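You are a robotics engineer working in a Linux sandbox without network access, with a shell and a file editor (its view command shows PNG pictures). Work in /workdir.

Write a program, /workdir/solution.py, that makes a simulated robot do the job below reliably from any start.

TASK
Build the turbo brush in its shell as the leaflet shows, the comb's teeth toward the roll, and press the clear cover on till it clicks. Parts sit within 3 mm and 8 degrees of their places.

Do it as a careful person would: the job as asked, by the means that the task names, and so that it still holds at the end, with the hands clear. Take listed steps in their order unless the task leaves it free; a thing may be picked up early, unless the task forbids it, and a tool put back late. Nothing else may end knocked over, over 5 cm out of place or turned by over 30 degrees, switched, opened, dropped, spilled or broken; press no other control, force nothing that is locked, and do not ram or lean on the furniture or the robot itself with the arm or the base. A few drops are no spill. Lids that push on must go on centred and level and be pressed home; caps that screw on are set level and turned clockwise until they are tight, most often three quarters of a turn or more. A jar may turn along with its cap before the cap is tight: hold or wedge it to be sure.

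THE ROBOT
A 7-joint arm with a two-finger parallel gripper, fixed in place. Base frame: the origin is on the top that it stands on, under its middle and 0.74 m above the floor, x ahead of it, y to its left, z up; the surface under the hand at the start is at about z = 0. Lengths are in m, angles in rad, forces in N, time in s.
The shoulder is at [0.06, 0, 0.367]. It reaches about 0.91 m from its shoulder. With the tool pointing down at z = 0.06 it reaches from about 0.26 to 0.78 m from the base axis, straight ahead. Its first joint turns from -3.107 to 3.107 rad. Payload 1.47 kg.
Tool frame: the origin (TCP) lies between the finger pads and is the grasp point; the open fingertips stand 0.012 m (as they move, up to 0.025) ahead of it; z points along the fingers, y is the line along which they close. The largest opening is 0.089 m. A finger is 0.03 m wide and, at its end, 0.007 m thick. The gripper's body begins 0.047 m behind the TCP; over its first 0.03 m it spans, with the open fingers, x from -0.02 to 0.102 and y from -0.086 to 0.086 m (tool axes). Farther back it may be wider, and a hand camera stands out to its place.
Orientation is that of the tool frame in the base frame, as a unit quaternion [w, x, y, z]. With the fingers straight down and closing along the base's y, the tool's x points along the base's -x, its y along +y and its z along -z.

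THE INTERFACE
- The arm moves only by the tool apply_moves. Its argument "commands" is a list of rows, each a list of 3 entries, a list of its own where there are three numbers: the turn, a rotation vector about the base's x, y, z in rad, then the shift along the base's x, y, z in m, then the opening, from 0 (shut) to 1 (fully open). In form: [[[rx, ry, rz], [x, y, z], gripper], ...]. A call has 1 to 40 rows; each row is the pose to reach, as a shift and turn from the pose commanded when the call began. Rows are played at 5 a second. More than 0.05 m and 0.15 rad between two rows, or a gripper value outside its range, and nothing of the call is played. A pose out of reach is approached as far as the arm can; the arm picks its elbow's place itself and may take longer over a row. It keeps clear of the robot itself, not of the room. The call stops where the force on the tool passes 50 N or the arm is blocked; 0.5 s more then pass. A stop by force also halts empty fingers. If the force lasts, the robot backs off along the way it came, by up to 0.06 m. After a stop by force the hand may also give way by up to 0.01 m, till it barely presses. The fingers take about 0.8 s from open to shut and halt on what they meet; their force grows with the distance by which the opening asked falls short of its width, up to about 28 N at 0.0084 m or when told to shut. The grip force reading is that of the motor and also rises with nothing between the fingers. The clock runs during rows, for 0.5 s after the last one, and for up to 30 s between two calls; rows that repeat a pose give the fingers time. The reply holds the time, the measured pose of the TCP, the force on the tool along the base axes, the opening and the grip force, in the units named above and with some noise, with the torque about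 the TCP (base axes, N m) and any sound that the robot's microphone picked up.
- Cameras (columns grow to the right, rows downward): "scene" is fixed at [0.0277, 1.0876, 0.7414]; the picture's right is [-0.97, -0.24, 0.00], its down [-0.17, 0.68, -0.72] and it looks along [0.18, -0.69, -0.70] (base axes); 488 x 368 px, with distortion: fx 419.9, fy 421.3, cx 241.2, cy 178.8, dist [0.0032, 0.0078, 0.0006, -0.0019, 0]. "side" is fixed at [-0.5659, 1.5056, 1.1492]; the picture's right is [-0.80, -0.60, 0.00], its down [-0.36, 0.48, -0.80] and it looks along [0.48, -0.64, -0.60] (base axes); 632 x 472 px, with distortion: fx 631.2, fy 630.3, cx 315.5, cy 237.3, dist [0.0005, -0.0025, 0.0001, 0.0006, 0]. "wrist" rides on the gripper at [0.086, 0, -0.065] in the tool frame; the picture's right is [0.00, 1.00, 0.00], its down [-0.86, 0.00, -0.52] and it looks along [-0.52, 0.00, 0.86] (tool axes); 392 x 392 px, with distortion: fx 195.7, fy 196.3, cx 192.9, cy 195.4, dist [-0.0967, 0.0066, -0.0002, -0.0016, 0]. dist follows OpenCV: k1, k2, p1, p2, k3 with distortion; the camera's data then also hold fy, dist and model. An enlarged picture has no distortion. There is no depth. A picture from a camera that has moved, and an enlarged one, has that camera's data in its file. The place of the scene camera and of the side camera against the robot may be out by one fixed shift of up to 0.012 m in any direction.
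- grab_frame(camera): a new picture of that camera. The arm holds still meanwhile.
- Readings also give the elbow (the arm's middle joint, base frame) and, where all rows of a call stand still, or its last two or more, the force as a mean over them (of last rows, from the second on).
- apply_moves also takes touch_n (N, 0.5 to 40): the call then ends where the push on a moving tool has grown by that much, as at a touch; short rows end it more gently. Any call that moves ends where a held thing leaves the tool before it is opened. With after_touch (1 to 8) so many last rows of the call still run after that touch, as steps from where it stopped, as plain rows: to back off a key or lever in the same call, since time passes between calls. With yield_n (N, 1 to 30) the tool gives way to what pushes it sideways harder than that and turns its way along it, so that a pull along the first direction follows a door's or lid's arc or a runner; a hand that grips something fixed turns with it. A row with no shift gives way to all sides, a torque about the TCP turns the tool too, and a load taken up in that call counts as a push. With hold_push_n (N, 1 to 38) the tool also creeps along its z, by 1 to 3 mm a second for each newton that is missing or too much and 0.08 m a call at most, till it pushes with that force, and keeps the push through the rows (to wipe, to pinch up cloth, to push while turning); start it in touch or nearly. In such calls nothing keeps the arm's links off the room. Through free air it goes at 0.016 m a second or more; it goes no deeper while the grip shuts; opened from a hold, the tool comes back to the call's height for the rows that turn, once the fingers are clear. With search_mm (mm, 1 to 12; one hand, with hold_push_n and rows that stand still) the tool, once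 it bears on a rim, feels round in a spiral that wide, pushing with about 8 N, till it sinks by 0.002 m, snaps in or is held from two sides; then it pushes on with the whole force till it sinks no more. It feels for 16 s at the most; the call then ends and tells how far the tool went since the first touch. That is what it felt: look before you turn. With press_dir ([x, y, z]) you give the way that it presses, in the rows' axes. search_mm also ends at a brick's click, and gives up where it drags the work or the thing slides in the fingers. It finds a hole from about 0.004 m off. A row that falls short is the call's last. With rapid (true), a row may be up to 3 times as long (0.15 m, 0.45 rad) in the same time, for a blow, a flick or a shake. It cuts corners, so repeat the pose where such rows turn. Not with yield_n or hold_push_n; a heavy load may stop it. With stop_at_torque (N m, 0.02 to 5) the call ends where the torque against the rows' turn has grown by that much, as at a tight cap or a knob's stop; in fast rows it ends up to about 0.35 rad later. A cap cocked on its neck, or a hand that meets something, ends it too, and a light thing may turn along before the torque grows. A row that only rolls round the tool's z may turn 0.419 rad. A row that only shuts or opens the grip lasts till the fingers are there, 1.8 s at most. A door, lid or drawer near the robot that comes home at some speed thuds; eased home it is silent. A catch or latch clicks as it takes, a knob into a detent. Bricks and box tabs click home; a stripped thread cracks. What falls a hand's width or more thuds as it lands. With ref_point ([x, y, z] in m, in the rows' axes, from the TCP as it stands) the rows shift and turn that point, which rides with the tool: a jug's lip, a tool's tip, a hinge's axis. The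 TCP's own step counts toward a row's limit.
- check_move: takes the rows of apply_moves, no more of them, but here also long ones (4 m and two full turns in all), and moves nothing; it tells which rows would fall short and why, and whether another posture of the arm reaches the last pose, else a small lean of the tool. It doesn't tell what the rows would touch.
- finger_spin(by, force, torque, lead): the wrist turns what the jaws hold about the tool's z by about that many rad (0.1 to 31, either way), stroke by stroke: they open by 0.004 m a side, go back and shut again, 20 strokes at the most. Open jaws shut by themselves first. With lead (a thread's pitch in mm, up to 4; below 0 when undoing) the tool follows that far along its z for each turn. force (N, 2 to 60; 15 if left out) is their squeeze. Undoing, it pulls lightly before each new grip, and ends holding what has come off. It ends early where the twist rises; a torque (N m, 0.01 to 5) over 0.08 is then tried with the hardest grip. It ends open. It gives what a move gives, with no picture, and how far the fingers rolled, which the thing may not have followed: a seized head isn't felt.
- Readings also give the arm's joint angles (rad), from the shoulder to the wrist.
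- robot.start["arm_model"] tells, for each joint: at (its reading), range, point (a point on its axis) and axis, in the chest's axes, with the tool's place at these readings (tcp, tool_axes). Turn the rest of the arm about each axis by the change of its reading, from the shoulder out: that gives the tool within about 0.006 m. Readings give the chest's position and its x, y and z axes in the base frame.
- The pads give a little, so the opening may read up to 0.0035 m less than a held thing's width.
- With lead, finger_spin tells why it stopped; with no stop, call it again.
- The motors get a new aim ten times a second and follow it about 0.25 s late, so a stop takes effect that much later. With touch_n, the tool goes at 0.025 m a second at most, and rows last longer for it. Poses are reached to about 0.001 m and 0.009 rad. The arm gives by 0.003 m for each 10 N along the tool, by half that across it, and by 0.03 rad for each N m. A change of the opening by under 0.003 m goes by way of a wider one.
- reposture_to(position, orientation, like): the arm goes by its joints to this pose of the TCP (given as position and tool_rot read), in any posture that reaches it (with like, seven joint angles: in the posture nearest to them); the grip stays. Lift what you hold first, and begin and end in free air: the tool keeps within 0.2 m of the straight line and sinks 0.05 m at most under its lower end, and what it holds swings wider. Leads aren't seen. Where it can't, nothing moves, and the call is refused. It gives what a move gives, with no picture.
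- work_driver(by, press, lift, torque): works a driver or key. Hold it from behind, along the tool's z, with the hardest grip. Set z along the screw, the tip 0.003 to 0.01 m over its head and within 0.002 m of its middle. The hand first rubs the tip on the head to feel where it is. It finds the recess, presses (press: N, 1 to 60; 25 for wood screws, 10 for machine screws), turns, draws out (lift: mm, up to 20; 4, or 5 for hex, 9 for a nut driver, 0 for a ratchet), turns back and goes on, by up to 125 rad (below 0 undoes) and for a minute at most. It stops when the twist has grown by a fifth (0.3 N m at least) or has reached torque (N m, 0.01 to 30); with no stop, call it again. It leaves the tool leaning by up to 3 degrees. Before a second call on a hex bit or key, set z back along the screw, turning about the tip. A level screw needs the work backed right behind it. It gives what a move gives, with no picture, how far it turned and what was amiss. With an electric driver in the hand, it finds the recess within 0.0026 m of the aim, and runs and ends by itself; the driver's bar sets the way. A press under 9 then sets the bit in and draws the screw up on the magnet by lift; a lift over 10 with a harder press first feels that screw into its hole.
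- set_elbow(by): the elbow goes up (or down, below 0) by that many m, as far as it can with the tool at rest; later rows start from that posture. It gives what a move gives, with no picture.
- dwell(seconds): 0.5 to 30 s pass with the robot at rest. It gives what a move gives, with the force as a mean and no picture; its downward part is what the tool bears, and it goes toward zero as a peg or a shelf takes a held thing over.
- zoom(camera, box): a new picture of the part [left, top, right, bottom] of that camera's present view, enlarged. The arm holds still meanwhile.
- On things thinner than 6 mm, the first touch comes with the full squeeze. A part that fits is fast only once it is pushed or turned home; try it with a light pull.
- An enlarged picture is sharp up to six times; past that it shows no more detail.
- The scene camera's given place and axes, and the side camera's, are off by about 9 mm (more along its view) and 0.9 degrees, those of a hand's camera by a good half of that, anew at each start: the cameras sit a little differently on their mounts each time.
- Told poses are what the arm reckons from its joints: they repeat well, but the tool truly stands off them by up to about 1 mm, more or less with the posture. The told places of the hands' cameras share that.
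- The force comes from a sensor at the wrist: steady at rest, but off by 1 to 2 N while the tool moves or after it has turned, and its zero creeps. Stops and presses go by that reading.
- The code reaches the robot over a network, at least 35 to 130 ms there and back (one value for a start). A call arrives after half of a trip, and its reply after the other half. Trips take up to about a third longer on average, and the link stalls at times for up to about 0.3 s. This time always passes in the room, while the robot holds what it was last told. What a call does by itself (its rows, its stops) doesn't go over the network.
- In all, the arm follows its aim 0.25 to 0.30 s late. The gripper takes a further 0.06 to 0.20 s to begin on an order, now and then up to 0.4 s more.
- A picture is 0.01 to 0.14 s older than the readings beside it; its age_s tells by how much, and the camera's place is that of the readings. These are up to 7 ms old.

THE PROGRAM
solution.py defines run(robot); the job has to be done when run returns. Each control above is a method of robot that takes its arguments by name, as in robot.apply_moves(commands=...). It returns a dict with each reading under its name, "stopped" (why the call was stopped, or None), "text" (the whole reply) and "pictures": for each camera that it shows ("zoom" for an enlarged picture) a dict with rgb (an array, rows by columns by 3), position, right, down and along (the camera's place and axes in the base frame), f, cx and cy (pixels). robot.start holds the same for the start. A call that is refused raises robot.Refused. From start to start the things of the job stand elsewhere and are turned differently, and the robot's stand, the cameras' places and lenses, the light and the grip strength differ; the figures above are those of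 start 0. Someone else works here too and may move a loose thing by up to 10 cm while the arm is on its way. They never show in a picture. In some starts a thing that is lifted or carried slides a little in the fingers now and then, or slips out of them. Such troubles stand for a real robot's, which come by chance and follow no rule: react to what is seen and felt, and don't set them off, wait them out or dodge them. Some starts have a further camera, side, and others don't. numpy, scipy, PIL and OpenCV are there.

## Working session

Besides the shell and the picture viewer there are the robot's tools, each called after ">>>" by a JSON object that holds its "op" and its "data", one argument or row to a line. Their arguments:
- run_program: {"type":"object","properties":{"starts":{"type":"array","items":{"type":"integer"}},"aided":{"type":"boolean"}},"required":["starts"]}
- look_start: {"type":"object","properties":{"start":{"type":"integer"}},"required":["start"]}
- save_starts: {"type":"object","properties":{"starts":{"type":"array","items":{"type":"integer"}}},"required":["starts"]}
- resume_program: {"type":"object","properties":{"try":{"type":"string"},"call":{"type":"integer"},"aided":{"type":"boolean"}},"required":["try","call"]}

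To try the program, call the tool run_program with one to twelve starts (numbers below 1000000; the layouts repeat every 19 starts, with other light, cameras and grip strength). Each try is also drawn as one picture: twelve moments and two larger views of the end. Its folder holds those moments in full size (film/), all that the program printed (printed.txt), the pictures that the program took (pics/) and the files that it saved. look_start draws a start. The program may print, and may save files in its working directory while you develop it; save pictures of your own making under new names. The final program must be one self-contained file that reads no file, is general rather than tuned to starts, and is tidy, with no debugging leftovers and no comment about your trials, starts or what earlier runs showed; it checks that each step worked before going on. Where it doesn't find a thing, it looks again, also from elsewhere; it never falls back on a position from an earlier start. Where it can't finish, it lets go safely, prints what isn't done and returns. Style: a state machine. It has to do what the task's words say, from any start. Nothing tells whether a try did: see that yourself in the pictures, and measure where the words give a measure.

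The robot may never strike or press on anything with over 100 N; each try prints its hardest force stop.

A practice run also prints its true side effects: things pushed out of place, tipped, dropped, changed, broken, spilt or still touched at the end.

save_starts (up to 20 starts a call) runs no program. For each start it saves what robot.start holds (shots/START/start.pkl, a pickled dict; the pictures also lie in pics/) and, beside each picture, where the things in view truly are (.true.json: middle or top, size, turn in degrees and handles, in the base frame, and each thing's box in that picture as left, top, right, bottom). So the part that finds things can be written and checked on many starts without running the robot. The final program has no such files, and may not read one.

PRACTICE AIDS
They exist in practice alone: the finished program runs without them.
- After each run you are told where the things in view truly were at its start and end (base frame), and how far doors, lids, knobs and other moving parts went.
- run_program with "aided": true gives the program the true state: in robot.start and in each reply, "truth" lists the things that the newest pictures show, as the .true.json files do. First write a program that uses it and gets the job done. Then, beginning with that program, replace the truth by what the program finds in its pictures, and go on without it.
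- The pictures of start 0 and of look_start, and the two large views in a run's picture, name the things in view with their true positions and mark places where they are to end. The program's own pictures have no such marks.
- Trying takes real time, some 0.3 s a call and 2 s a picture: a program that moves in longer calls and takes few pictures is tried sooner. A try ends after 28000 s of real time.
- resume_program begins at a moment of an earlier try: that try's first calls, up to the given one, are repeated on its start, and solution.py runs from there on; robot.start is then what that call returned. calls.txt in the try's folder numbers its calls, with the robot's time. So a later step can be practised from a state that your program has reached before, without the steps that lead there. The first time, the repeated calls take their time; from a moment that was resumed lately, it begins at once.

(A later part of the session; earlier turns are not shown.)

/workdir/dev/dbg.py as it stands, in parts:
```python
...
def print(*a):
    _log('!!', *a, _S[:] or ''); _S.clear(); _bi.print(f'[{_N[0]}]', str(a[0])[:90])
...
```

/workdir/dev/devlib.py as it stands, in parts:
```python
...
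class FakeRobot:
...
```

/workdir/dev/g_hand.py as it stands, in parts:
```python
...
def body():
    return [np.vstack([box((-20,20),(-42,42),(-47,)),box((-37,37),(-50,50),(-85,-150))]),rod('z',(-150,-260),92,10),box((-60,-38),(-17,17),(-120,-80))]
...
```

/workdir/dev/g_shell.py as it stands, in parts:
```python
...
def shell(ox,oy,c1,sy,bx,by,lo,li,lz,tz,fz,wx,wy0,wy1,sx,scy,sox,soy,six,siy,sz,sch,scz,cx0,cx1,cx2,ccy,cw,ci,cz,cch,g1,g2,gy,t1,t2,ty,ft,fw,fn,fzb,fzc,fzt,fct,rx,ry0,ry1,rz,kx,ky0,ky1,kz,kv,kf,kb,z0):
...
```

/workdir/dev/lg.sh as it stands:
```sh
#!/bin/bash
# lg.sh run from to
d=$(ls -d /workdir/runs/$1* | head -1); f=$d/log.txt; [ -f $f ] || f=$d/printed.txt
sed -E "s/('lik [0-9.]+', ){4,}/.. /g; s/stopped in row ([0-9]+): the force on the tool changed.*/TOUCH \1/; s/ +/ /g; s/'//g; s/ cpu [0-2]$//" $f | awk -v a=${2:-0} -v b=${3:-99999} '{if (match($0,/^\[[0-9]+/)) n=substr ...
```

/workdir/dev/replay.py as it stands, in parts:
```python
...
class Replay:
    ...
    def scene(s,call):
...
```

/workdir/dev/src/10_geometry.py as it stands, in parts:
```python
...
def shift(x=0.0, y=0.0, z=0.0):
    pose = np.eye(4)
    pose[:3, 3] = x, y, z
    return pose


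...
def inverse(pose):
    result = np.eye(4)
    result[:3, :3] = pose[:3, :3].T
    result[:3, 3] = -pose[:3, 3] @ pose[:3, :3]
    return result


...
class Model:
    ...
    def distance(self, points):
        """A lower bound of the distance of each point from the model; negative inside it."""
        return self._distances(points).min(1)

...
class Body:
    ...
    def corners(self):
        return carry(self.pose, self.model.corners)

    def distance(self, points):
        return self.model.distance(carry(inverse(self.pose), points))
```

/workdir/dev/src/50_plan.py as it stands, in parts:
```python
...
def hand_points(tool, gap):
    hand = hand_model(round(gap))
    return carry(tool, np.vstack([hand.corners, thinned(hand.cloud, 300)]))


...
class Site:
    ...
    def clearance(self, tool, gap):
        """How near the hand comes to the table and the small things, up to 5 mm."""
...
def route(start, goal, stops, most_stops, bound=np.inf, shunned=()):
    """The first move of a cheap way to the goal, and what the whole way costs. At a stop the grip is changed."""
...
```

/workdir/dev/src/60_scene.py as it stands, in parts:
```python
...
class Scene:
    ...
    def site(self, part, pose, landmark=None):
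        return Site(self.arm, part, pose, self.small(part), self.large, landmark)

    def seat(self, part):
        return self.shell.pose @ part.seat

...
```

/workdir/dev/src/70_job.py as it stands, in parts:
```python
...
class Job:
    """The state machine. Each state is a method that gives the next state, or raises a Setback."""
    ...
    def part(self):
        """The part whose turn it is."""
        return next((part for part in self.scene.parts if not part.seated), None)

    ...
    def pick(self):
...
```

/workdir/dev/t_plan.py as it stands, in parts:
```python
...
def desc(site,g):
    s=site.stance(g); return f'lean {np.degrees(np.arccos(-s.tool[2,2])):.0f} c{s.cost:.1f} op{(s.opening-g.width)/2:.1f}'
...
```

```bash
cd /workdir/dev; W=240 ./lg.sh 026_start0 60 | grep -v "apply {touch_n: 5.0}\|LET_GO.*LOOK" | sed 's/drift [^]]*\] [0-9.]*,* *//g' | head -120;  W=240 ./lg.sh 026_start4 320 335
```

```text
[64 t78 r145] LOOK earing block [315.98 16.07 4.56 4.16 89.6 -4.09] off seat [400.9 89.8] [loc 0.83] -> PLAN
[70 t78 r160] PLAN earing block cost 2.7 w 16.0 seat False grip [22.59 0. 21.5 ] lean 0 0 to [ 79. -201. 4.] -> PICK cpu 8
[75 t95 r166] !! PICK: the first bearing block is no longer where it was [edge 0.02, edge 0.03, gap 26.2]
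[77 t99 r168] RECOVER earing block -> LOOK
[91 t116 r183] !! LOOK: the first bearing block is not where it was [loc 0.00, loc 0.00, gap 26.2]
[91 t116 r183] RECOVER earing block -> SURVEY
[123 t138 r240] SURVEY earing block block [ 146. -138. 0.] block [320. 105. 5.] comb [228. -2. 6.] roll [-198. -103. 34.] gear [-250. 64. 35.] rbine [-203. -23. 34.] neck [ -16. -156. 19.] cover [207. 139. -1.] boards [array([229., -3.]), a
[129 t175 r257] LOOK earing block [ 146.53 -138.14 0.31 0.26 -0. -146.99] off seat [233.2 33. ] [loc 0.86] -> PLAN
[135 t175 r258] PLAN earing block cost 0.3 w 8.0 seat True grip [-0. -0. 41.37] lean 0 0 to [-67. -46. 13.] -> PICK
[144 t192 r271] PICK earing block gap 8.0 [edge 0.86, edge 0.86] -> CARRY
[148 t201 r283] CARRY earing block [hand 0.75 [-0. -0.3 0.1 0. -0.1 0.1]] -> SET_DOWN
[152 t203 r291] apply {touch_n: 3} [-67.51 -45.1 54.8 ] F [-0.4 0.2 0.6] T [-0.02 -0.03 -0. ] 8.0 TOUCH 12
[154 t208 r293] SET_DOWN earing block [hand 0.76 [-0. -0. 0.1 -0.1 0.1 0.1], hand 0.77 [ 0. -0.1 -0. -0. -0.1 0. ]] -> LET_GO
[163 t219 r305] LOOK earing block [-67.45 -45.94 12.92 0.25 -0.36 0.26] off seat [0.2 0.5] [loc 0.87] -> LOOK
[169 t227 r315] LOOK earing block [319.69 104.63 5. 47.04 79.12 -47.99] off seat [294.4 103.8] [loc 0.74] -> PLAN
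[175 t227 r335] PLAN earing block cost 2.1 w 16.0 seat False grip [-22.59 0. 21.5 ] lean 2 0 to [ 79. -201. 4.] -> PICK cpu 9
[184 t255 r351] PICK earing block gap 16.0 [edge 0.80, edge 0.80] -> CARRY
[188 t263 r364] CARRY earing block [hand 0.84 [-0.1 -0.2 0.9 0. 0.6 0. ]] -> SET_DOWN
[191 t264 r372] apply {touch_n: 2.5} [ 64.11 -216.48 27.3 ] F [ 0.2 -0.4 0.2] T [ 0.07 -0.01 0. ] 16.0 TOUCH 13
[191 t267 r372] SET_DOWN earing block [hand 0.84 [-0.1 -0. 0.2 0. 0.1 0. ]] -> LET_GO
[200 t279 r384] LOOK earing block [ 79.29 -201.05 4.21 100.37 43.69 -99.67] off seat [165.6 99.3] [loc 0.82] -> PLAN
[206 t279 r390] PLAN earing block cost 6.2 w 16.0 seat False grip [22.99 0. 34.31] lean 61 30 to [ 70. -210. -0.] -> PICK cpu 3
[215 t300 r406] PICK earing block gap 16.0 [edge 0.80, edge 0.80] -> CARRY
[218 t301 r410] refused reposture_to it found no way there; nothing moved
[222 t312 r421] CARRY earing block [hand 0.73 [ 0. -0.2 0.7 -0. 0. 0. ]] -> SET_DOWN
[225 t313 r426] apply {touch_n: 2.5} [ 53.5 -227.39 34.78] F [ 0.2 -0.3 0.9] T [ 0.04 -0.02 0.02] 16.0 TOUCH 13
[225 t316 r426] SET_DOWN earing block [hand 0.81 [-0.1 -0. 0.3 -0.2 -0.7 0. ]] -> LET_GO
[234 t328 r437] LOOK earing block [ 70.08 -210.16 0.28 0.28 0.41 -133.11] off seat [164.8 46.9] [loc 0.86] -> PLAN
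[240 t328 r441] PLAN earing block cost 0.3 w 8.0 seat True grip [-0. -0. 41.37] lean 0 0 to [ 67. -46. 13.] -> PICK
[248 t342 r450] !! PICK: the second bearing block has slipped out [edge 0.87, edge 0.87, gap 0.0]
[250 t343 r451] apply {touch_n: 15} [ 70.36 -210.92 66.32] F [0.1 0.1 0.2] T [-0.01 0.02 0. ] 0.0 stopped in row 1: the held thing left the tool; the commanded pose is 
[251 t346 r453] RECOVER earing block -> SURVEY
[283 t366 r516] SURVEY earing block block [ 75. -217. 12.] comb [229. -2. 13.] roll [-198. -103. 34.] gear [-251. 65. 34.] rbine [-203. -23. 33.] neck [ -16. -156. 19.] cover [207. 140. -1.] boards [array([229., -3.]), array([-203., -9.])] 
[283 t366 r516] LOOK earing block [ 75.37 -216.79 11.55 83.17 39.05 38.49] off seat [180.3 99.6] -> REVIEW
[292 t401 r538] REVIEW earing block [0.4 0.9]+ [180.3 99.6]- [238.1 8.3]- [206.2 2.7]- [210.4 3. ]- [190. 2.1]- [230. 22.5]- [lik 0.82] -> LOOK
[298 t410 r545] LOOK earing block [ 75.03 -219.73 7.95 83.74 38.28 38.77] off seat [183.5 99.9] [loc 0.84] -> PLAN
[304 t410 r567] PLAN earing block cost 0.3 w 8.0 seat False grip [ -0. -19.87 4. ] lean 0 0 to [ 23. 150. 8.] -> PICK cpu 12
[313 t439 r579] PICK earing block gap 8.0 [edge 0.83, edge 0.83] -> CARRY
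[317 t447 r589] CARRY earing block [hand 0.72 [-0.2 -0.4 -0. -0.1 -0.1 -0. ]] -> SET_DOWN
[320 t448 r595] apply {touch_n: 2.5} [ 24.43 153.02 30.12] F [ 0.2 -0.3 0.7] T [-0.01 -0.03 -0.01] 8.0 TOUCH 13
[320 t452 r595] SET_DOWN earing block [hand 0.74 [ 0.2 -0.1 1.8 -0.1 1.2 -0.1]] -> LET_GO
[329 t463 r605] LOOK earing block [ 23.05 150.15 8.58 -87.08 26.2 -26.24] off seat [210.6 94.6] [loc 0.85] -> PLAN
[335 t463 r626] PLAN earing block cost 0.2 w 8.0 seat False grip [ -0. -19.87 4. ] lean 0 0 to [ 41. 155. 8.] -> PICK cpu 13
[344 t494 r639] PICK earing block gap 8.0 [edge 0.82, edge 0.82] -> CARRY
[348 t501 r647] CARRY earing block [hand 0.78 [ 0.2 -0.3 0.6 -0.1 0.2 -0.1]] -> SET_DOWN
[351 t502 r653] apply {touch_n: 2.5} [ 37.73 156.52 29.65] F [ 0.4 -0.3 0.7] T [0.01 0.01 0. ] 8.0 TOUCH 14
[351 t506 r653] SET_DOWN earing block [hand 0.80 [ 0.2 -0.1 0.9 -0.1 -0.7 0.2]] -> LET_GO
[360 t517 r663] LOOK earing block [ 41.73 154.39 8.16 -79.44 -50.05 49.64] off seat [209.8 106.2] [loc 0.78] -> PLAN
[366 t517 r676] PLAN earing block cost 0.3 w 8.0 seat False grip [ 0. 19.87 17. ] lean 0 0 to [ 34. 172. 8.] -> PICK cpu 8
[375 t542 r692] PICK earing block gap 8.0 [edge 0.83, edge 0.83] -> CARRY
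[379 t550 r703] CARRY earing block [hand 0.76 [-0. -0.4 0.1 -0.1 0.1 0.1]] -> SET_DOWN
[382 t551 r709] apply {touch_n: 2.5} [ 27.83 156.22 28.03] F [-0.3 -0.3 0.2] T [ 0.04 -0.06 -0. ] 8.0 TOUCH 15
[382 t554 r709] SET_DOWN earing block [hand 0.81 [ 0. -0.1 -0. -0. -0.1 0. ]] -> LET_GO
[391 t566 r720] LOOK earing block [ 33.48 172.39 9.26 89.41 -14.25 -14.69] off seat [210.6 91.7] [loc 0.79] -> PLAN
[397 t566 r740] PLAN earing block cost 0.2 w 8.0 seat False grip [ -0. -19.87 4. ] lean 0 0 to [ 18. 162. 8.] -> PICK cpu 11
[406 t596 r754] PICK earing block gap 8.0 [edge 0.84, edge 0.84] -> CARRY
[409 t597 r761] repos {} [ 23.62 162.53 112.93] F [-4.6 -0.9 0.89] T [ 0.14 -0.69 0.01] 0.0 the held thing left the tool; the commanded pose is now the measured o 
[409 t602 r761] !! CARRY: the arm was stopped on its way [hand 0.79 [-0.1 -0.3 0.6 -0.1 0. 0. ], gap 0.0]
[410 t603 r762] RECOVER earing block -> SURVEY
[442 t621 r815] SURVEY earing block block [ 26. 156. 8.] comb [226. -4. 6.] roll [-198. -103. 34.] gear [-251. 65. 34.] rbine [-203. -23. 34.] neck [ -17. -156. 19.] cover [207. 140. -1.] boards [array([229., -3.]), array([-203., -9.])] [se
[442 t621 r815] LOOK earing block [ 25.62 156.19 7.96 1.72 123.98 127.95] off seat [219.3 88.2] -> REVIEW
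[451 t655 r841] REVIEW earing block [0.4 1. ]+ [219.3 88.2]- [236.2 8.2]- [206.2 2.7]- [210.8 3.4]- [189.9 2.5]- [230. 22.8]- [lik 0.81] -> LOOK
[457 t662 r850] LOOK earing block [ 25.86 156.15 8.5 1.64 125.76 127. ] off seat [219.2 89.5] [loc 0.91] -> PLAN
[463 t662 r874] PLAN earing block cost 0.0 w 8.0 seat False grip [ -0. -19.87 4. ] lean 1 0 to [ 79. -201. 8.] -> PICK cpu 14
[472 t694 r889] PICK earing block gap 8.0 [edge 0.82, edge 0.82] -> CARRY
[476 t701 r899] CARRY earing block [hand 0.78 [-0.1 -0.3 -0.1 -0.2 -0.2 -0. ]] -> SET_DOWN
[479 t702 r905] apply {touch_n: 2.5} [ 75.41 -203.78 27.63] F [0.3 0.2 0.6] T [-0.03 -0.03 0.02] 8.0 TOUCH 13
[479 t705 r905] SET_DOWN earing block [hand 0.82 [-0.1 -0.1 0. -0.1 -0.1 0.2]] -> LET_GO
[488 t717 r916] LOOK earing block [ 78.42 -201.01 8.42 -40.32 -102.27 101.86] off seat [165. 98.] [loc 0.85] -> PLAN
[494 t717 r925] PLAN earing block cost 4.3 w 8.0 seat False grip [ -0. -19.46 33.21] lean 60 30 to [ 70. -210. -0.] -> PICK cpu 4
[503 t740 r941] PICK earing block gap 8.0 [edge 0.81, edge 0.81] -> CARRY
[506 t741 r944] refused reposture_to it found no way there; nothing moved
[508 t742 r946] refused reposture_to it found no way there; nothing moved
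[508 t742 r946] !! CARRY: there is no free way for the arm [hand 0.74 [-0. -0.3 0.2 -0. -0.3 0. ], gap 8.0]
[509 t744 r947] RECOVER earing block -> CARRY
[512 t745 r950] refused reposture_to it found no way there; nothing moved
[512 t745 r950] !! CARRY: there is no free way for the arm [hand 0.75 [-0. -0.1 0. -0.1 -0. 0. ], gap 8.0]
[513 t746 r951] RECOVER earing block -> CARRY
[517 t755 r963] CARRY earing block [hand 0.75 [ 0. -0. -0. -0.1 0. -0. ]] -> SET_DOWN
[520 t756 r970] apply {touch_n: 2.5} [ 56.41 -195.99 33.51] F [0.1 0.3 0.5] T [-0.01 -0.04 0.02] 8.0 TOUCH 13
[520 t760 r970] SET_DOWN earing block [hand 0.77 [-0. 0. 0.1 -0.1 0.2 0. ]] -> LET_GO
[523 t764 r973] LOOK earing block [ 70.41 -209.73 -0.02 0.18 0.14 -133.37] off seat [164.3 46.6] -> REVIEW
[532 t778 r986] REVIEW earing block [0.7 1.3]+ [164.3 46.6]- [236.2 8.2]- [206.2 2.7]- [210.8 3.4]- [189.9 2.5]- [230. 22.8]- [lik 0.79] -> LOOK
[538 t786 r993] LOOK earing block [ 71.94 -210.21 -0.09 1.02 -0.07 -133.39] off seat [164.9 46.6] [loc 0.82] -> PLAN
[544 t786 r995] PLAN earing block cost 0.3 w 8.0 seat True grip [-0. -0. 41.37] lean 1 0 to [ 67. -46. 13.] -> PICK
[553 t802 r1009] PICK earing block gap 8.0 [edge 0.85, edge 0.85] -> CARRY
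[557 t810 r1019] CARRY earing block [hand 0.71 [ 0.1 -0.1 0. -0.3 0.2 0.2]] -> SET_DOWN
[561 t812 r1026] apply {touch_n: 3} [ 67.99 -45.91 55.28] F [0.2 0.2 0.3] T [-0.02 0.03 0. ] 8.0 TOUCH 12
[563 t816 r1028] SET_DOWN earing block [hand 0.74 [ 0. -0.1 -0. -0.2 0.1 0.2], hand 0.70 [ 0. -0. -0.1 -0.1 -0.1 0.1]] -> LET_GO
[572 t827 r1038] LOOK earing block [ 68.01 -46.1 12.98 0.25 -0.05 0.42] off seat [0.7 0.5] [loc 0.88] -> LOOK
[578 t835 r1047] LOOK comb [228.93 -2.6 9.5 0.12 -0.15 8.05] off seat [238.1 8.1] [loc 0.83] -> PLAN
[584 t835 r1049] PLAN comb cost 0.0 w 3.0 seat True grip [-0. 0. 47.29] lean 0 0 to [ 0. -69. 13.] -> PICK
[593 t851 r1061] PICK comb gap 2.9 [edge 0.85, edge 0.85] -> CARRY
[597 t858 r1069] CARRY comb [hand 0.80 [-0.2 -0.3 -0.1 0.1 -0.2 -0.1]] -> SET_DOWN
[601 t861 r1074] apply {touch_n: 3} [ -3.54 -68.93 73.36] F [-0.3 -0.2 -0.1] T [ 0.01 -0.04 0.02] 2.9 
[602 t863 r1076] apply {touch_n: 2} [ -6.44 -68.73 73.16] F [ 0.8 0.2 -0.3] T [ 0. -0.01 -0.01] 2.9 TOUCH 7
[603 t865 r1079] apply {touch_n: 3} [ -0.83 -69.02 67.67] F [-0.1 -0.2 -0.3] T [ 0.03 -0.01 0.01] 2.9 
[604 t867 r1081] apply {touch_n: 3} [ -1.72 -68.81 61.16] F [ 0.3 -0. 0.4] T [-0.01 0.04 -0.01] 2.9 TOUCH 5
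[606 t870 r1084] SET_DOWN comb [hand 0.79 [-0. -0. 0. 0.1 -0. 0. ], hand 0.79 [-0. -0. 0. 0. -0.3 0.1]] -> LET_GO
[615 t882 r1096] LOOK comb [ -0.21 -69.47 12.88 -0.33 -0.12 0.06] off seat [0.5 0.4] [loc 0.79] -> LOOK
[621 t892 r1106] LOOK brush roll [-197.95 -103.35 33.68 0.05 0.01 2.63] off seat [206.2 2.6] [loc 0.76] -> PLAN
[627 t892 r1134] PLAN brush roll cost 2.3 w 32.0 seat True grip [-0. 0. 17.65] lean 0 40 to [ -0. -46. 35.] -> PICK cpu 17
[636 t926 r1146] PICK brush roll gap 32.0 [edge 0.73, edge 0.73] -> CARRY
[642 t934 r1157] CARRY brush roll [hand 0.74 [ 0.1 -0.4 -0.3 -0. 0.1 0. ]] -> SET_DOWN
[646 t936 r1164] apply {touch_n: 3} [ -2.51 -34.21 53.7 ] F [ 0.1 -0. 0.2] T [-0.01 -0.06 -0. ] 32.0 TOUCH 10
[647 t939 r1166] apply {} [ -2.13 -34.32 70.5 ] F [ 0. -0.1 -0.7] T [-0. -0.01 -0. ] 32.0 
[647 t941 r1166] SET_DOWN brush roll [hand 0.53 [-0.5 0.1 -1. -0. -0.8 0.1], ] -> SET_DOWN
[651 t943 r1173] apply {touch_n: 3} [ -3.11 -34.8 52.7 ] F [-0.3 -0.3 0.8] T [-0.01 -0.13 0.02] 32.0 TOUCH 11
[652 t946 r1175] apply {} [ -3.23 -34.72 70.3 ] F [ 0.2 0. -0.7] T [ 0. 0.03 -0.03] 32.0 
[652 t948 r1175] SET_DOWN brush roll [hand 0.66 [-2.1 -0.1 -0.1 -0. 1.1 -0.1], ] -> SET_DOWN
[656 t951 r1182] apply {touch_n: 3} [ -5.91 -34.31 53.29] F [ 0.8 -0.1 0.8] T [-0.05 0.13 -0.01] 32.0 TOUCH 10
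[657 t953 r1184] apply {} [ -5.03 -34.52 70.19] F [ 0. 0. -0.5] T [-0. -0.01 0.01] 32.0 
[657 t955 r1184] SET_DOWN brush roll [hand 0.67 [-0.3 0. 0.2 0. -0.1 0. ], ] -> SET_DOWN
[661 t958 r1191] apply {touch_n: 3} [ -4.61 -33.9 52.5 ] F [-0.1 -0.2 0.9] T [-0.07 -0.13 -0. ] 32.0 TOUCH 11
[662 t960 r1193] apply {} [ -4.23 -33.82 71.1 ] F [-0.2 0.4 -0.7] T [-0.05 -0.02 0.02] 32.0 
[662 t962 r1193] SET_DOWN brush roll [hand 0.68 [-0. -0. 0.1 0. -0. 0. ], ] -> SET_DOWN
[666 t965 r1199] apply {touch_n: 3} [ -4.41 -34.6 52.7 ] F [ 0.4 -0.2 1.5] T [ 0.04 -0.06 -0.03] 32.0 TOUCH 11
[667 t967 r1201] apply {} [ -4.03 -34.62 70.9 ] F [ 0.4 -0.1 -0.5] T [ 0.02 0.05 -0.05] 32.0 
[667 t969 r1201] SET_DOWN brush roll [hand 0.68 [-0. -0. 0. -0. -0. -0.], ] -> SET_DOWN
[671 t972 r1208] apply {touch_n: 3} [ -3.91 -34. 52. ] F [ 0.2 -0.4 0.8] T [ 0.01 -0.07 -0.02] 32.0 TOUCH 11
[327 t463 r562] PICK hose neck gap 34.9 [edge 0.73, edge 0.73] -> CARRY
[330 t464 r570] repos {} [-20.47 101.23 127.32] F [1.1 0.6 1.2] T [-0.3 0.3 0.02] 0.0 the held thing left the tool; the commanded pose is now the measured o 
[330 t469 r570] !! CARRY: the arm was stopped on its way [hand 0.70 [-0.4 0.1 0.1 0. -0.2 -0.1], gap 0.0]
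[331 t470 r571] RECOVER hose neck -> SURVEY
```

```bash
cd /workdir/dev; W=200 ./lg.sh 026_start0 668 | grep -v "apply {touch_n: 5.0}\|LET_GO.*LOOK\|apply {} " | sed 's/drift [^]]*\] [0-9.]*,* *//g' | head -70; for n in 1 2 4 18; do echo == $n; W=200 ./lg.sh 026_start$n | grep "SET_DOWN\|PRESS\|snap\|PLAN" | awk '{print $4,$5,$(NF)}' | uniq -c | tr '\n' ';'; done
```

```text
[671 t972 r1208] apply {touch_n: 3} [ -3.91 -34. 52. ] F [ 0.2 -0.4 0.8] T [ 0.01 -0.07 -0.02] 32.0 TOUCH 11
[672 t976 r1210] SET_DOWN brush roll [hand 0.68 [ 0. 0. -0.1 0. 0. 0. ], ] -> SET_DOWN
[676 t979 r1217] apply {touch_n: 3} [ -5.11 -34.11 53.6 ] F [-0. -0. 0.8] T [-0.03 0.07 0.01] 32.0 TOUCH 10
[677 t983 r1219] SET_DOWN brush roll [hand 0.68 [-0. 0. 0.1 0. -0. 0. ], ] -> SET_DOWN
[681 t986 r1226] apply {touch_n: 3} [ -4.91 -34. 49.1 ] F [-0.3 0.4 -0.3] T [-0.03 -0.02 0.01] 32.0 
[683 t990 r1228] SET_DOWN brush roll [hand 0.68 [-0. -0. -0. -0. 0. -0.], hand 0.70 [ 0.1 0.1 -0.2 -0. 0. -0. ]] -> LET_GO
[692 t1002 r1240] LOOK brush roll [ 0.48 -46.94 27.95 -40. -0.02 -0.09] off seat [1.1 0.1] [loc 0.75] -> LOOK
[698 t1015 r1251] LOOK gear [-250.66 64.42 34.17 -0.81 0.1 -177. ] off seat [210.4 3.1] [loc 0.72] -> PLAN
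[704 t1015 r1284] PLAN gear cost 1.6 w 37.6 seat False grip [-8.9 -0. 15.92] lean 23 10 to [ 80. -210. 19.] -> PICK cpu 22
[713 t1054 r1296] PICK gear gap 33.3 [edge 0.60, edge 0.60] -> CARRY
[717 t1062 r1304] CARRY gear [hand 0.52 [-0.2 -0.1 0. 0. -0.7 -0.1]] -> SET_DOWN
[720 t1062 r1309] apply {touch_n: 2.5} [ 85.41 -203.29 33.14] F [-0.3 0.4 0.2] T [-0.06 -0.02 0.01] 33.3 TOUCH 14
[720 t1066 r1309] SET_DOWN gear [hand 0.51 [ 0. -0.1 0. -0. 0. 0. ]] -> LET_GO
[729 t1077 r1318] LOOK gear [ 79.65 -209.6 18.69 0.66 0.22 -133.5 ] off seat [237.1 46.5] [loc 0.78] -> PLAN
[735 t1077 r1320] PLAN gear cost 0.3 w 8.0 seat True grip [-0. -0. 33.87] lean 0 0 to [-56. -16. 36.] -> PICK
[744 t1093 r1330] PICK gear gap 8.0 [edge 0.83, edge 0.83] -> CARRY
[748 t1099 r1336] CARRY gear [hand 0.70 [-0.1 -0.2 0.6 0.1 0. -0.2]] -> SET_DOWN
[752 t1101 r1343] apply {touch_n: 3} [-56.74 -15.02 72.35] F [-0.2 -0. 1. ] T [-0.01 -0.05 0.01] 8.0 TOUCH 12
[754 t1105 r1345] SET_DOWN gear [hand 0.73 [-0.2 -0.2 0.4 -0.3 0. 0.2], hand 0.77 [-0.1 -0.1 -0. -0.1 0. 0.2]] -> LET_GO
[763 t1116 r1355] LOOK gear [ -56.24 -15.62 35.61 0.36 -0. -179.87] off seat [0.4 0.3] [loc 0.77] -> LOOK
[769 t1127 r1365] LOOK turbine [-202.91 -23.56 33.47 0.05 -0.04 2.51] off seat [189.7 2.5] [loc 0.77] -> PLAN
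[775 t1127 r1368] PLAN turbine cost 0.1 w 42.9 seat True grip [16.3 0. 16.67] lean 0 10 to [-16. 11. 36.] -> PICK
[784 t1145 r1380] PICK turbine gap 42.9 [edge 0.76, edge 0.76] -> CARRY
[788 t1151 r1387] CARRY turbine [hand 0.74 [ 0.3 -0.3 -0.2 0. -0. -0. ]] -> SET_DOWN
[792 t1154 r1394] apply {touch_n: 3} [-1.81 8.39 53.04] F [ 0.3 -0.4 0.5] T [ 0.05 0.05 -0.01] 42.9 TOUCH 12
[794 t1158 r1396] SET_DOWN turbine [hand 0.74 [ 0.1 -0.1 0. 0. 0.2 0.2], hand 0.73 [ 0. 0. -0.1 0. -0.1 0.1]] -> LET_GO
[803 t1169 r1408] LOOK turbine [-17.11 11.3 35.86 10. 0.04 0.15] off seat [0.8 0.2] [loc 0.81] -> LOOK
[809 t1178 r1416] LOOK hose neck [ -16.22 -156.11 18.91 -1.34 2.47 67.65] off seat [229.9 22.5] [loc 0.79] -> PLAN
[815 t1178 r1419] PLAN hose neck cost 0.8 w 35.0 seat True grip [-0. 0. 20.44] lean 3 0 to [ 0. 73. 35.] -> PICK
[824 t1198 r1432] PICK hose neck gap 34.6 [edge 0.72, edge 0.72] -> CARRY
[828 t1205 r1440] CARRY hose neck [hand 0.71 [ 0.3 -0.2 -0.5 0. 0.2 0. ]] -> SET_DOWN
[832 t1207 r1446] apply {touch_n: 3} [-0.31 72.49 55.61] F [-0.2 0.1 0.4] T [-0.03 0.06 0.01] 34.6 TOUCH 12
[834 t1211 r1449] SET_DOWN hose neck [hand 0.74 [-0. -0. -0. -0. -0. 0.], hand 0.73 [ 0.5 -0. -0.4 -0. 0.2 0. ]] -> LET_GO
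[843 t1223 r1460] LOOK hose neck [-0.07 73.01 34.56 0.05 -0.05 90.1 ] off seat [1. 0.1] [loc 0.80] -> LOOK
[843 t1223 r1460] LOOK cover [206.56 140.39 -0.46 0.63 0.48 6.35] off seat [258.8 6.4] -> REVIEW
[852 t1238 r1471] REVIEW cover [0.9 0.8]+ [0.5 0.8]+ [0.7 0.5]+ [0.9 0.2]+ [0.5 1.3]+ [1. 0.]+ [0.8 0.4]+ [..
[858 t1246 r1481] LOOK cover [207.36 139.48 0.89 0.07 -0.44 6.26] off seat [258.6 6.3] [loc 0.70] -> PLAN cpu 3
[864 t1246 r1484] PLAN cover cost 0.0 w 13.6 seat True grip [-0. -4. 72.06] lean 0 0 to [ -0. -14. 21.] -> PICK
[873 t1264 r1495] PICK cover gap 14.1 [edge 0.73, edge 0.73] -> CARRY
[877 t1271 r1503] CARRY cover [hand 0.68 [ 0.1 -0.5 0.7 -0.3 -0.2 -0.2]] -> SET_DOWN
[881 t1274 r1511] apply {touch_n: 3} [ -0.97 -17.95 95.52] F [ 0.2 -0.4 0.5] T [-0.1 0.03 0.01] 14.1 TOUCH 12
[881 t1277 r1511] SET_DOWN cover [hand 0.73 [ 0.9 -0. 1. 0.3 -0.8 0.2], ] -> PRESS
[882 t1277 r1517] apply {hold_push_n: 15} [ -0.76 -16.45 93.52] F [ 6.08 -0.41 14.31] T [-0.52 -0.17 0.06] 14.1 [heard: snap]
[882 t1279 r1517] PRESS cover -> LET_GO
[891 t1291 r1534] LOOK cover [ 0.01 -13.88 20.94 -0.13 0. -0.4 ] off seat [0.2 0.4] [loc 0.72] -> PARK cpu 5
[892 t1299 r1538] PARK -> DONE
[892 t1299 r1538] !! The brush is built and its cover is on. 
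== 1
      1 LOOK earing PLAN;      1 PLAN earing PICK;      1 CARRY earing SET_DOWN;      1 SET_DOWN earing LET_GO;      1 LOOK earing PLAN;      1 PLAN earing PICK;      1 CARRY earing SET_DOWN;      1 SET_DOWN earing LET_GO;      1 LOOK earing PLAN;      1 PLAN earing 3;      1 CARRY earing SET_DOWN;      1 SET_DOWN earing LET_GO;      1 LOOK comb PLAN;      1 PLAN comb PICK;      1 CARRY comb SET_DOWN;      1 SET_DOWN comb LET_GO;      1 LOOK brush PLAN;      1 PLAN brush 12;      1 CARRY brush SET_DOWN;      1 SET_DOWN brush LET_GO;      1 LOOK gear PLAN;      1 PLAN gear 19;      1 CARRY gear SET_DOWN;      1 SET_DOWN gear LET_GO;      1 LOOK turbine PLAN;      1 PLAN turbine PICK;      1 CARRY turbine SET_DOWN;      1 SET_DOWN turbine LET_GO;      1 LOOK hose PLAN;      1 PLAN hose PICK;      1 CARRY hose SET_DOWN;      1 SET_DOWN hose LET_GO;      1 LOOK cover 3;      1 PLAN cover PICK;      1 CARRY cover SET_DOWN;      1 SET_DOWN cover PRESS;      1 PRESS cover LET_GO;== 2
      1 LOOK earing PLAN;      1 PLAN earing 6;      1 CARRY earing SET_DOWN;      1 SET_DOWN earing LET_GO;      1 LOOK earing PLAN;      1 PLAN earing PICK;      1 CARRY earing SET_DOWN;      1 SET_DOWN earing LET_GO;      1 LOOK comb PLAN;      1 PLAN comb PICK;      1 CARRY comb SET_DOWN;      1 SET_DOWN comb LET_GO;      1 LOOK brush PLAN;      1 PLAN brush 38;      1 CARRY brush SET_DOWN;      1 SET_DOWN brush LET_GO;      1 LOOK gear PLAN;      1 PLAN gear PICK;      1 CARRY gear SET_DOWN;      1 SET_DOWN gear LET_GO;      1 LOOK turbine 10;      1 PLAN turbine PICK;      1 CARRY turbine SET_DOWN;      1 SET_DOWN turbine LET_GO;      1 LOOK hose PLAN;      1 PLAN hose PICK;      1 CARRY hose SET_DOWN;      1 SET_DOWN hose LET_GO;      1 LOOK cover PLAN;      1 PLAN cover PICK;      1 CARRY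 cover SET_DOWN;      1 SET_DOWN cover SET_DOWN;      1 SET_DOWN cover PRESS;      1 apply {hold_push_n: snap];      1 PRESS cover LET_GO;== 4
      1 LOOK earing PLAN;      1 PLAN earing PICK;      1 CARRY earing SET_DOWN;      1 SET_DOWN earing LET_GO;      1 LOOK earing PLAN;      1 PLAN earing 6;      1 CARRY earing SET_DOWN;      1 SET_DOWN earing LET_GO;      1 LOOK comb PLAN;      1 PLAN comb PICK;      1 CARRY comb SET_DOWN;      1 SET_DOWN comb LET_GO;      1 LOOK brush PLAN;      1 PLAN brush 14;      1 CARRY brush SET_DOWN;      1 SET_DOWN brush LET_GO;      1 LOOK gear PLAN;      1 PLAN gear PICK;      1 CARRY gear SET_DOWN;      1 SET_DOWN gear LET_GO;      1 LOOK turbine PLAN;      1 PLAN turbine PICK;      1 CARRY turbine SET_DOWN;      1 SET_DOWN turbine LET_GO;      1 LOOK hose 3;      1 PLAN hose PICK;      1 LOOK hose PLAN;      1 PLAN hose PICK;      1 CARRY hose SET_DOWN;      1 SET_DOWN hose LET_GO;      1 LOOK cover 3;      1 PLAN cover PICK;      1 CARRY cover SET_DOWN;      1 SET_DOWN cover PRESS;      1 PRESS cover LET_GO;== 18
      1 LOOK earing PLAN;      1 PLAN earing PICK;      1 CARRY earing SET_DOWN;      1 SET_DOWN earing LET_GO;      1 LOOK earing PLAN;      1 PLAN earing 11;      1 CARRY earing SET_DOWN;      1 SET_DOWN earing LET_GO;      1 LOOK earing PLAN;      1 PLAN earing 11;      1 CARRY earing SET_DOWN;      1 SET_DOWN earing LET_GO;      1 LOOK earing PLAN;      1 PLAN earing PICK;      1 CARRY earing SET_DOWN;      1 SET_DOWN earing LET_GO;      1 LOOK comb PLAN;      1 PLAN comb PICK;      1 CARRY comb SET_DOWN;      1 SET_DOWN comb LET_GO;      1 LOOK brush 13;      1 PLAN brush 55;      1 CARRY brush SET_DOWN;      1 SET_DOWN brush LET_GO;      1 LOOK gear PLAN;      1 PLAN gear PICK;      1 CARRY gear SET_DOWN;      1 SET_DOWN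 gear LET_GO;      1 LOOK turbine 8;      1 PLAN turbine PICK;      1 CARRY turbine SET_DOWN;      1 SET_DOWN turbine LET_GO;      1 LOOK hose PLAN;      1 PLAN hose PICK;      1 CARRY hose SET_DOWN;      3 SET_DOWN hose SET_DOWN;      1 SET_DOWN hose LET_GO;      1 LOOK cover PLAN;      1 PLAN cover PICK;      1 CARRY cover SET_DOWN;      1 SET_DOWN cover PRESS;      1 apply {hold_push_n: snap];      1 PRESS cover LET_GO;
```

```bash
cd /workdir/dev; cat > x4.py <<'EOF'
from replay import *
from t_plan import desc
def job_at(name,call):
    R=Replay(name); sc=R.scene(call); j=Job(FakeRobot(R.n%19)); j.arm=R.arm; j.scene=sc; j.cover=sc.parts[-1]; return j
if __name__=='__main__':
  for call in map(int,sys.argv[2:]):
    j=job_at(sys.argv[1],call); sc=j.scene; part=j.part; S=inverse(sc.shell.pose)
    start,stops=sc.site(part,part.body.pose),sc.stops(part); goal=sc.site(part,shift(z=part.release)@sc.seat(part),sc.shell)
    print(call,'start',(S@start.pose)[:3,3].round(1),'x',(S@start.pose)[:3,0].round(2),'z',(S@start.pose)[:3,2].round(2),'lowest',part.body.corners[:,2].min())
    m,c=route(start,goal,stops,1); print('  one stop',m and c)
    m,c=route(start,goal,stops,2); print('  two stops',m and c,(S@m.site.pose)[:3,3].round(1),'x',(S@m.site.pose)[:3,0].round(2),'z',(S@m.site.pose)[:3,2].round(2))
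    m2,c=route(m.site,goal,stops,1); print('     then',c,desc(m.site,m2.grip),m2.grip.width,m2.pick.empty.joints,(S@m2.pick.tool)[:3,2],m.site.clearance(m2.pick.tool,m2.pick.opening),[b.distance(hand_points(m2.pick.tool,m2.pick.opening)).min().round() for b in sc.large])
EOF
export OMP_NUM_THREADS=1 OPENBLAS_NUM_THREADS=1; python x4.py 026_start0 298 329 360 391
```

```text
298 start [  75.  -219.7    7.9] x [0.65 0.76 0.  ] z [ 0.76 -0.65  0.  ] lowest 0.12722523929104312
  one stop NoneTraceback (most recent call last):
  File "/workdir/dev/x4.py", line 11, in <module>
    m,c=route(start,goal,stops,2); print('  two stops',m and c,(S@m.site.pose)[:3,3].round(1),'x',(S@m.site.pose)[:3,0].round(2),'z',(S@m.site.pose)[:3,2].round(2))
                                                                  ^^^^^^
AttributeError: 'NoneType' object has no attribute 'site'
```

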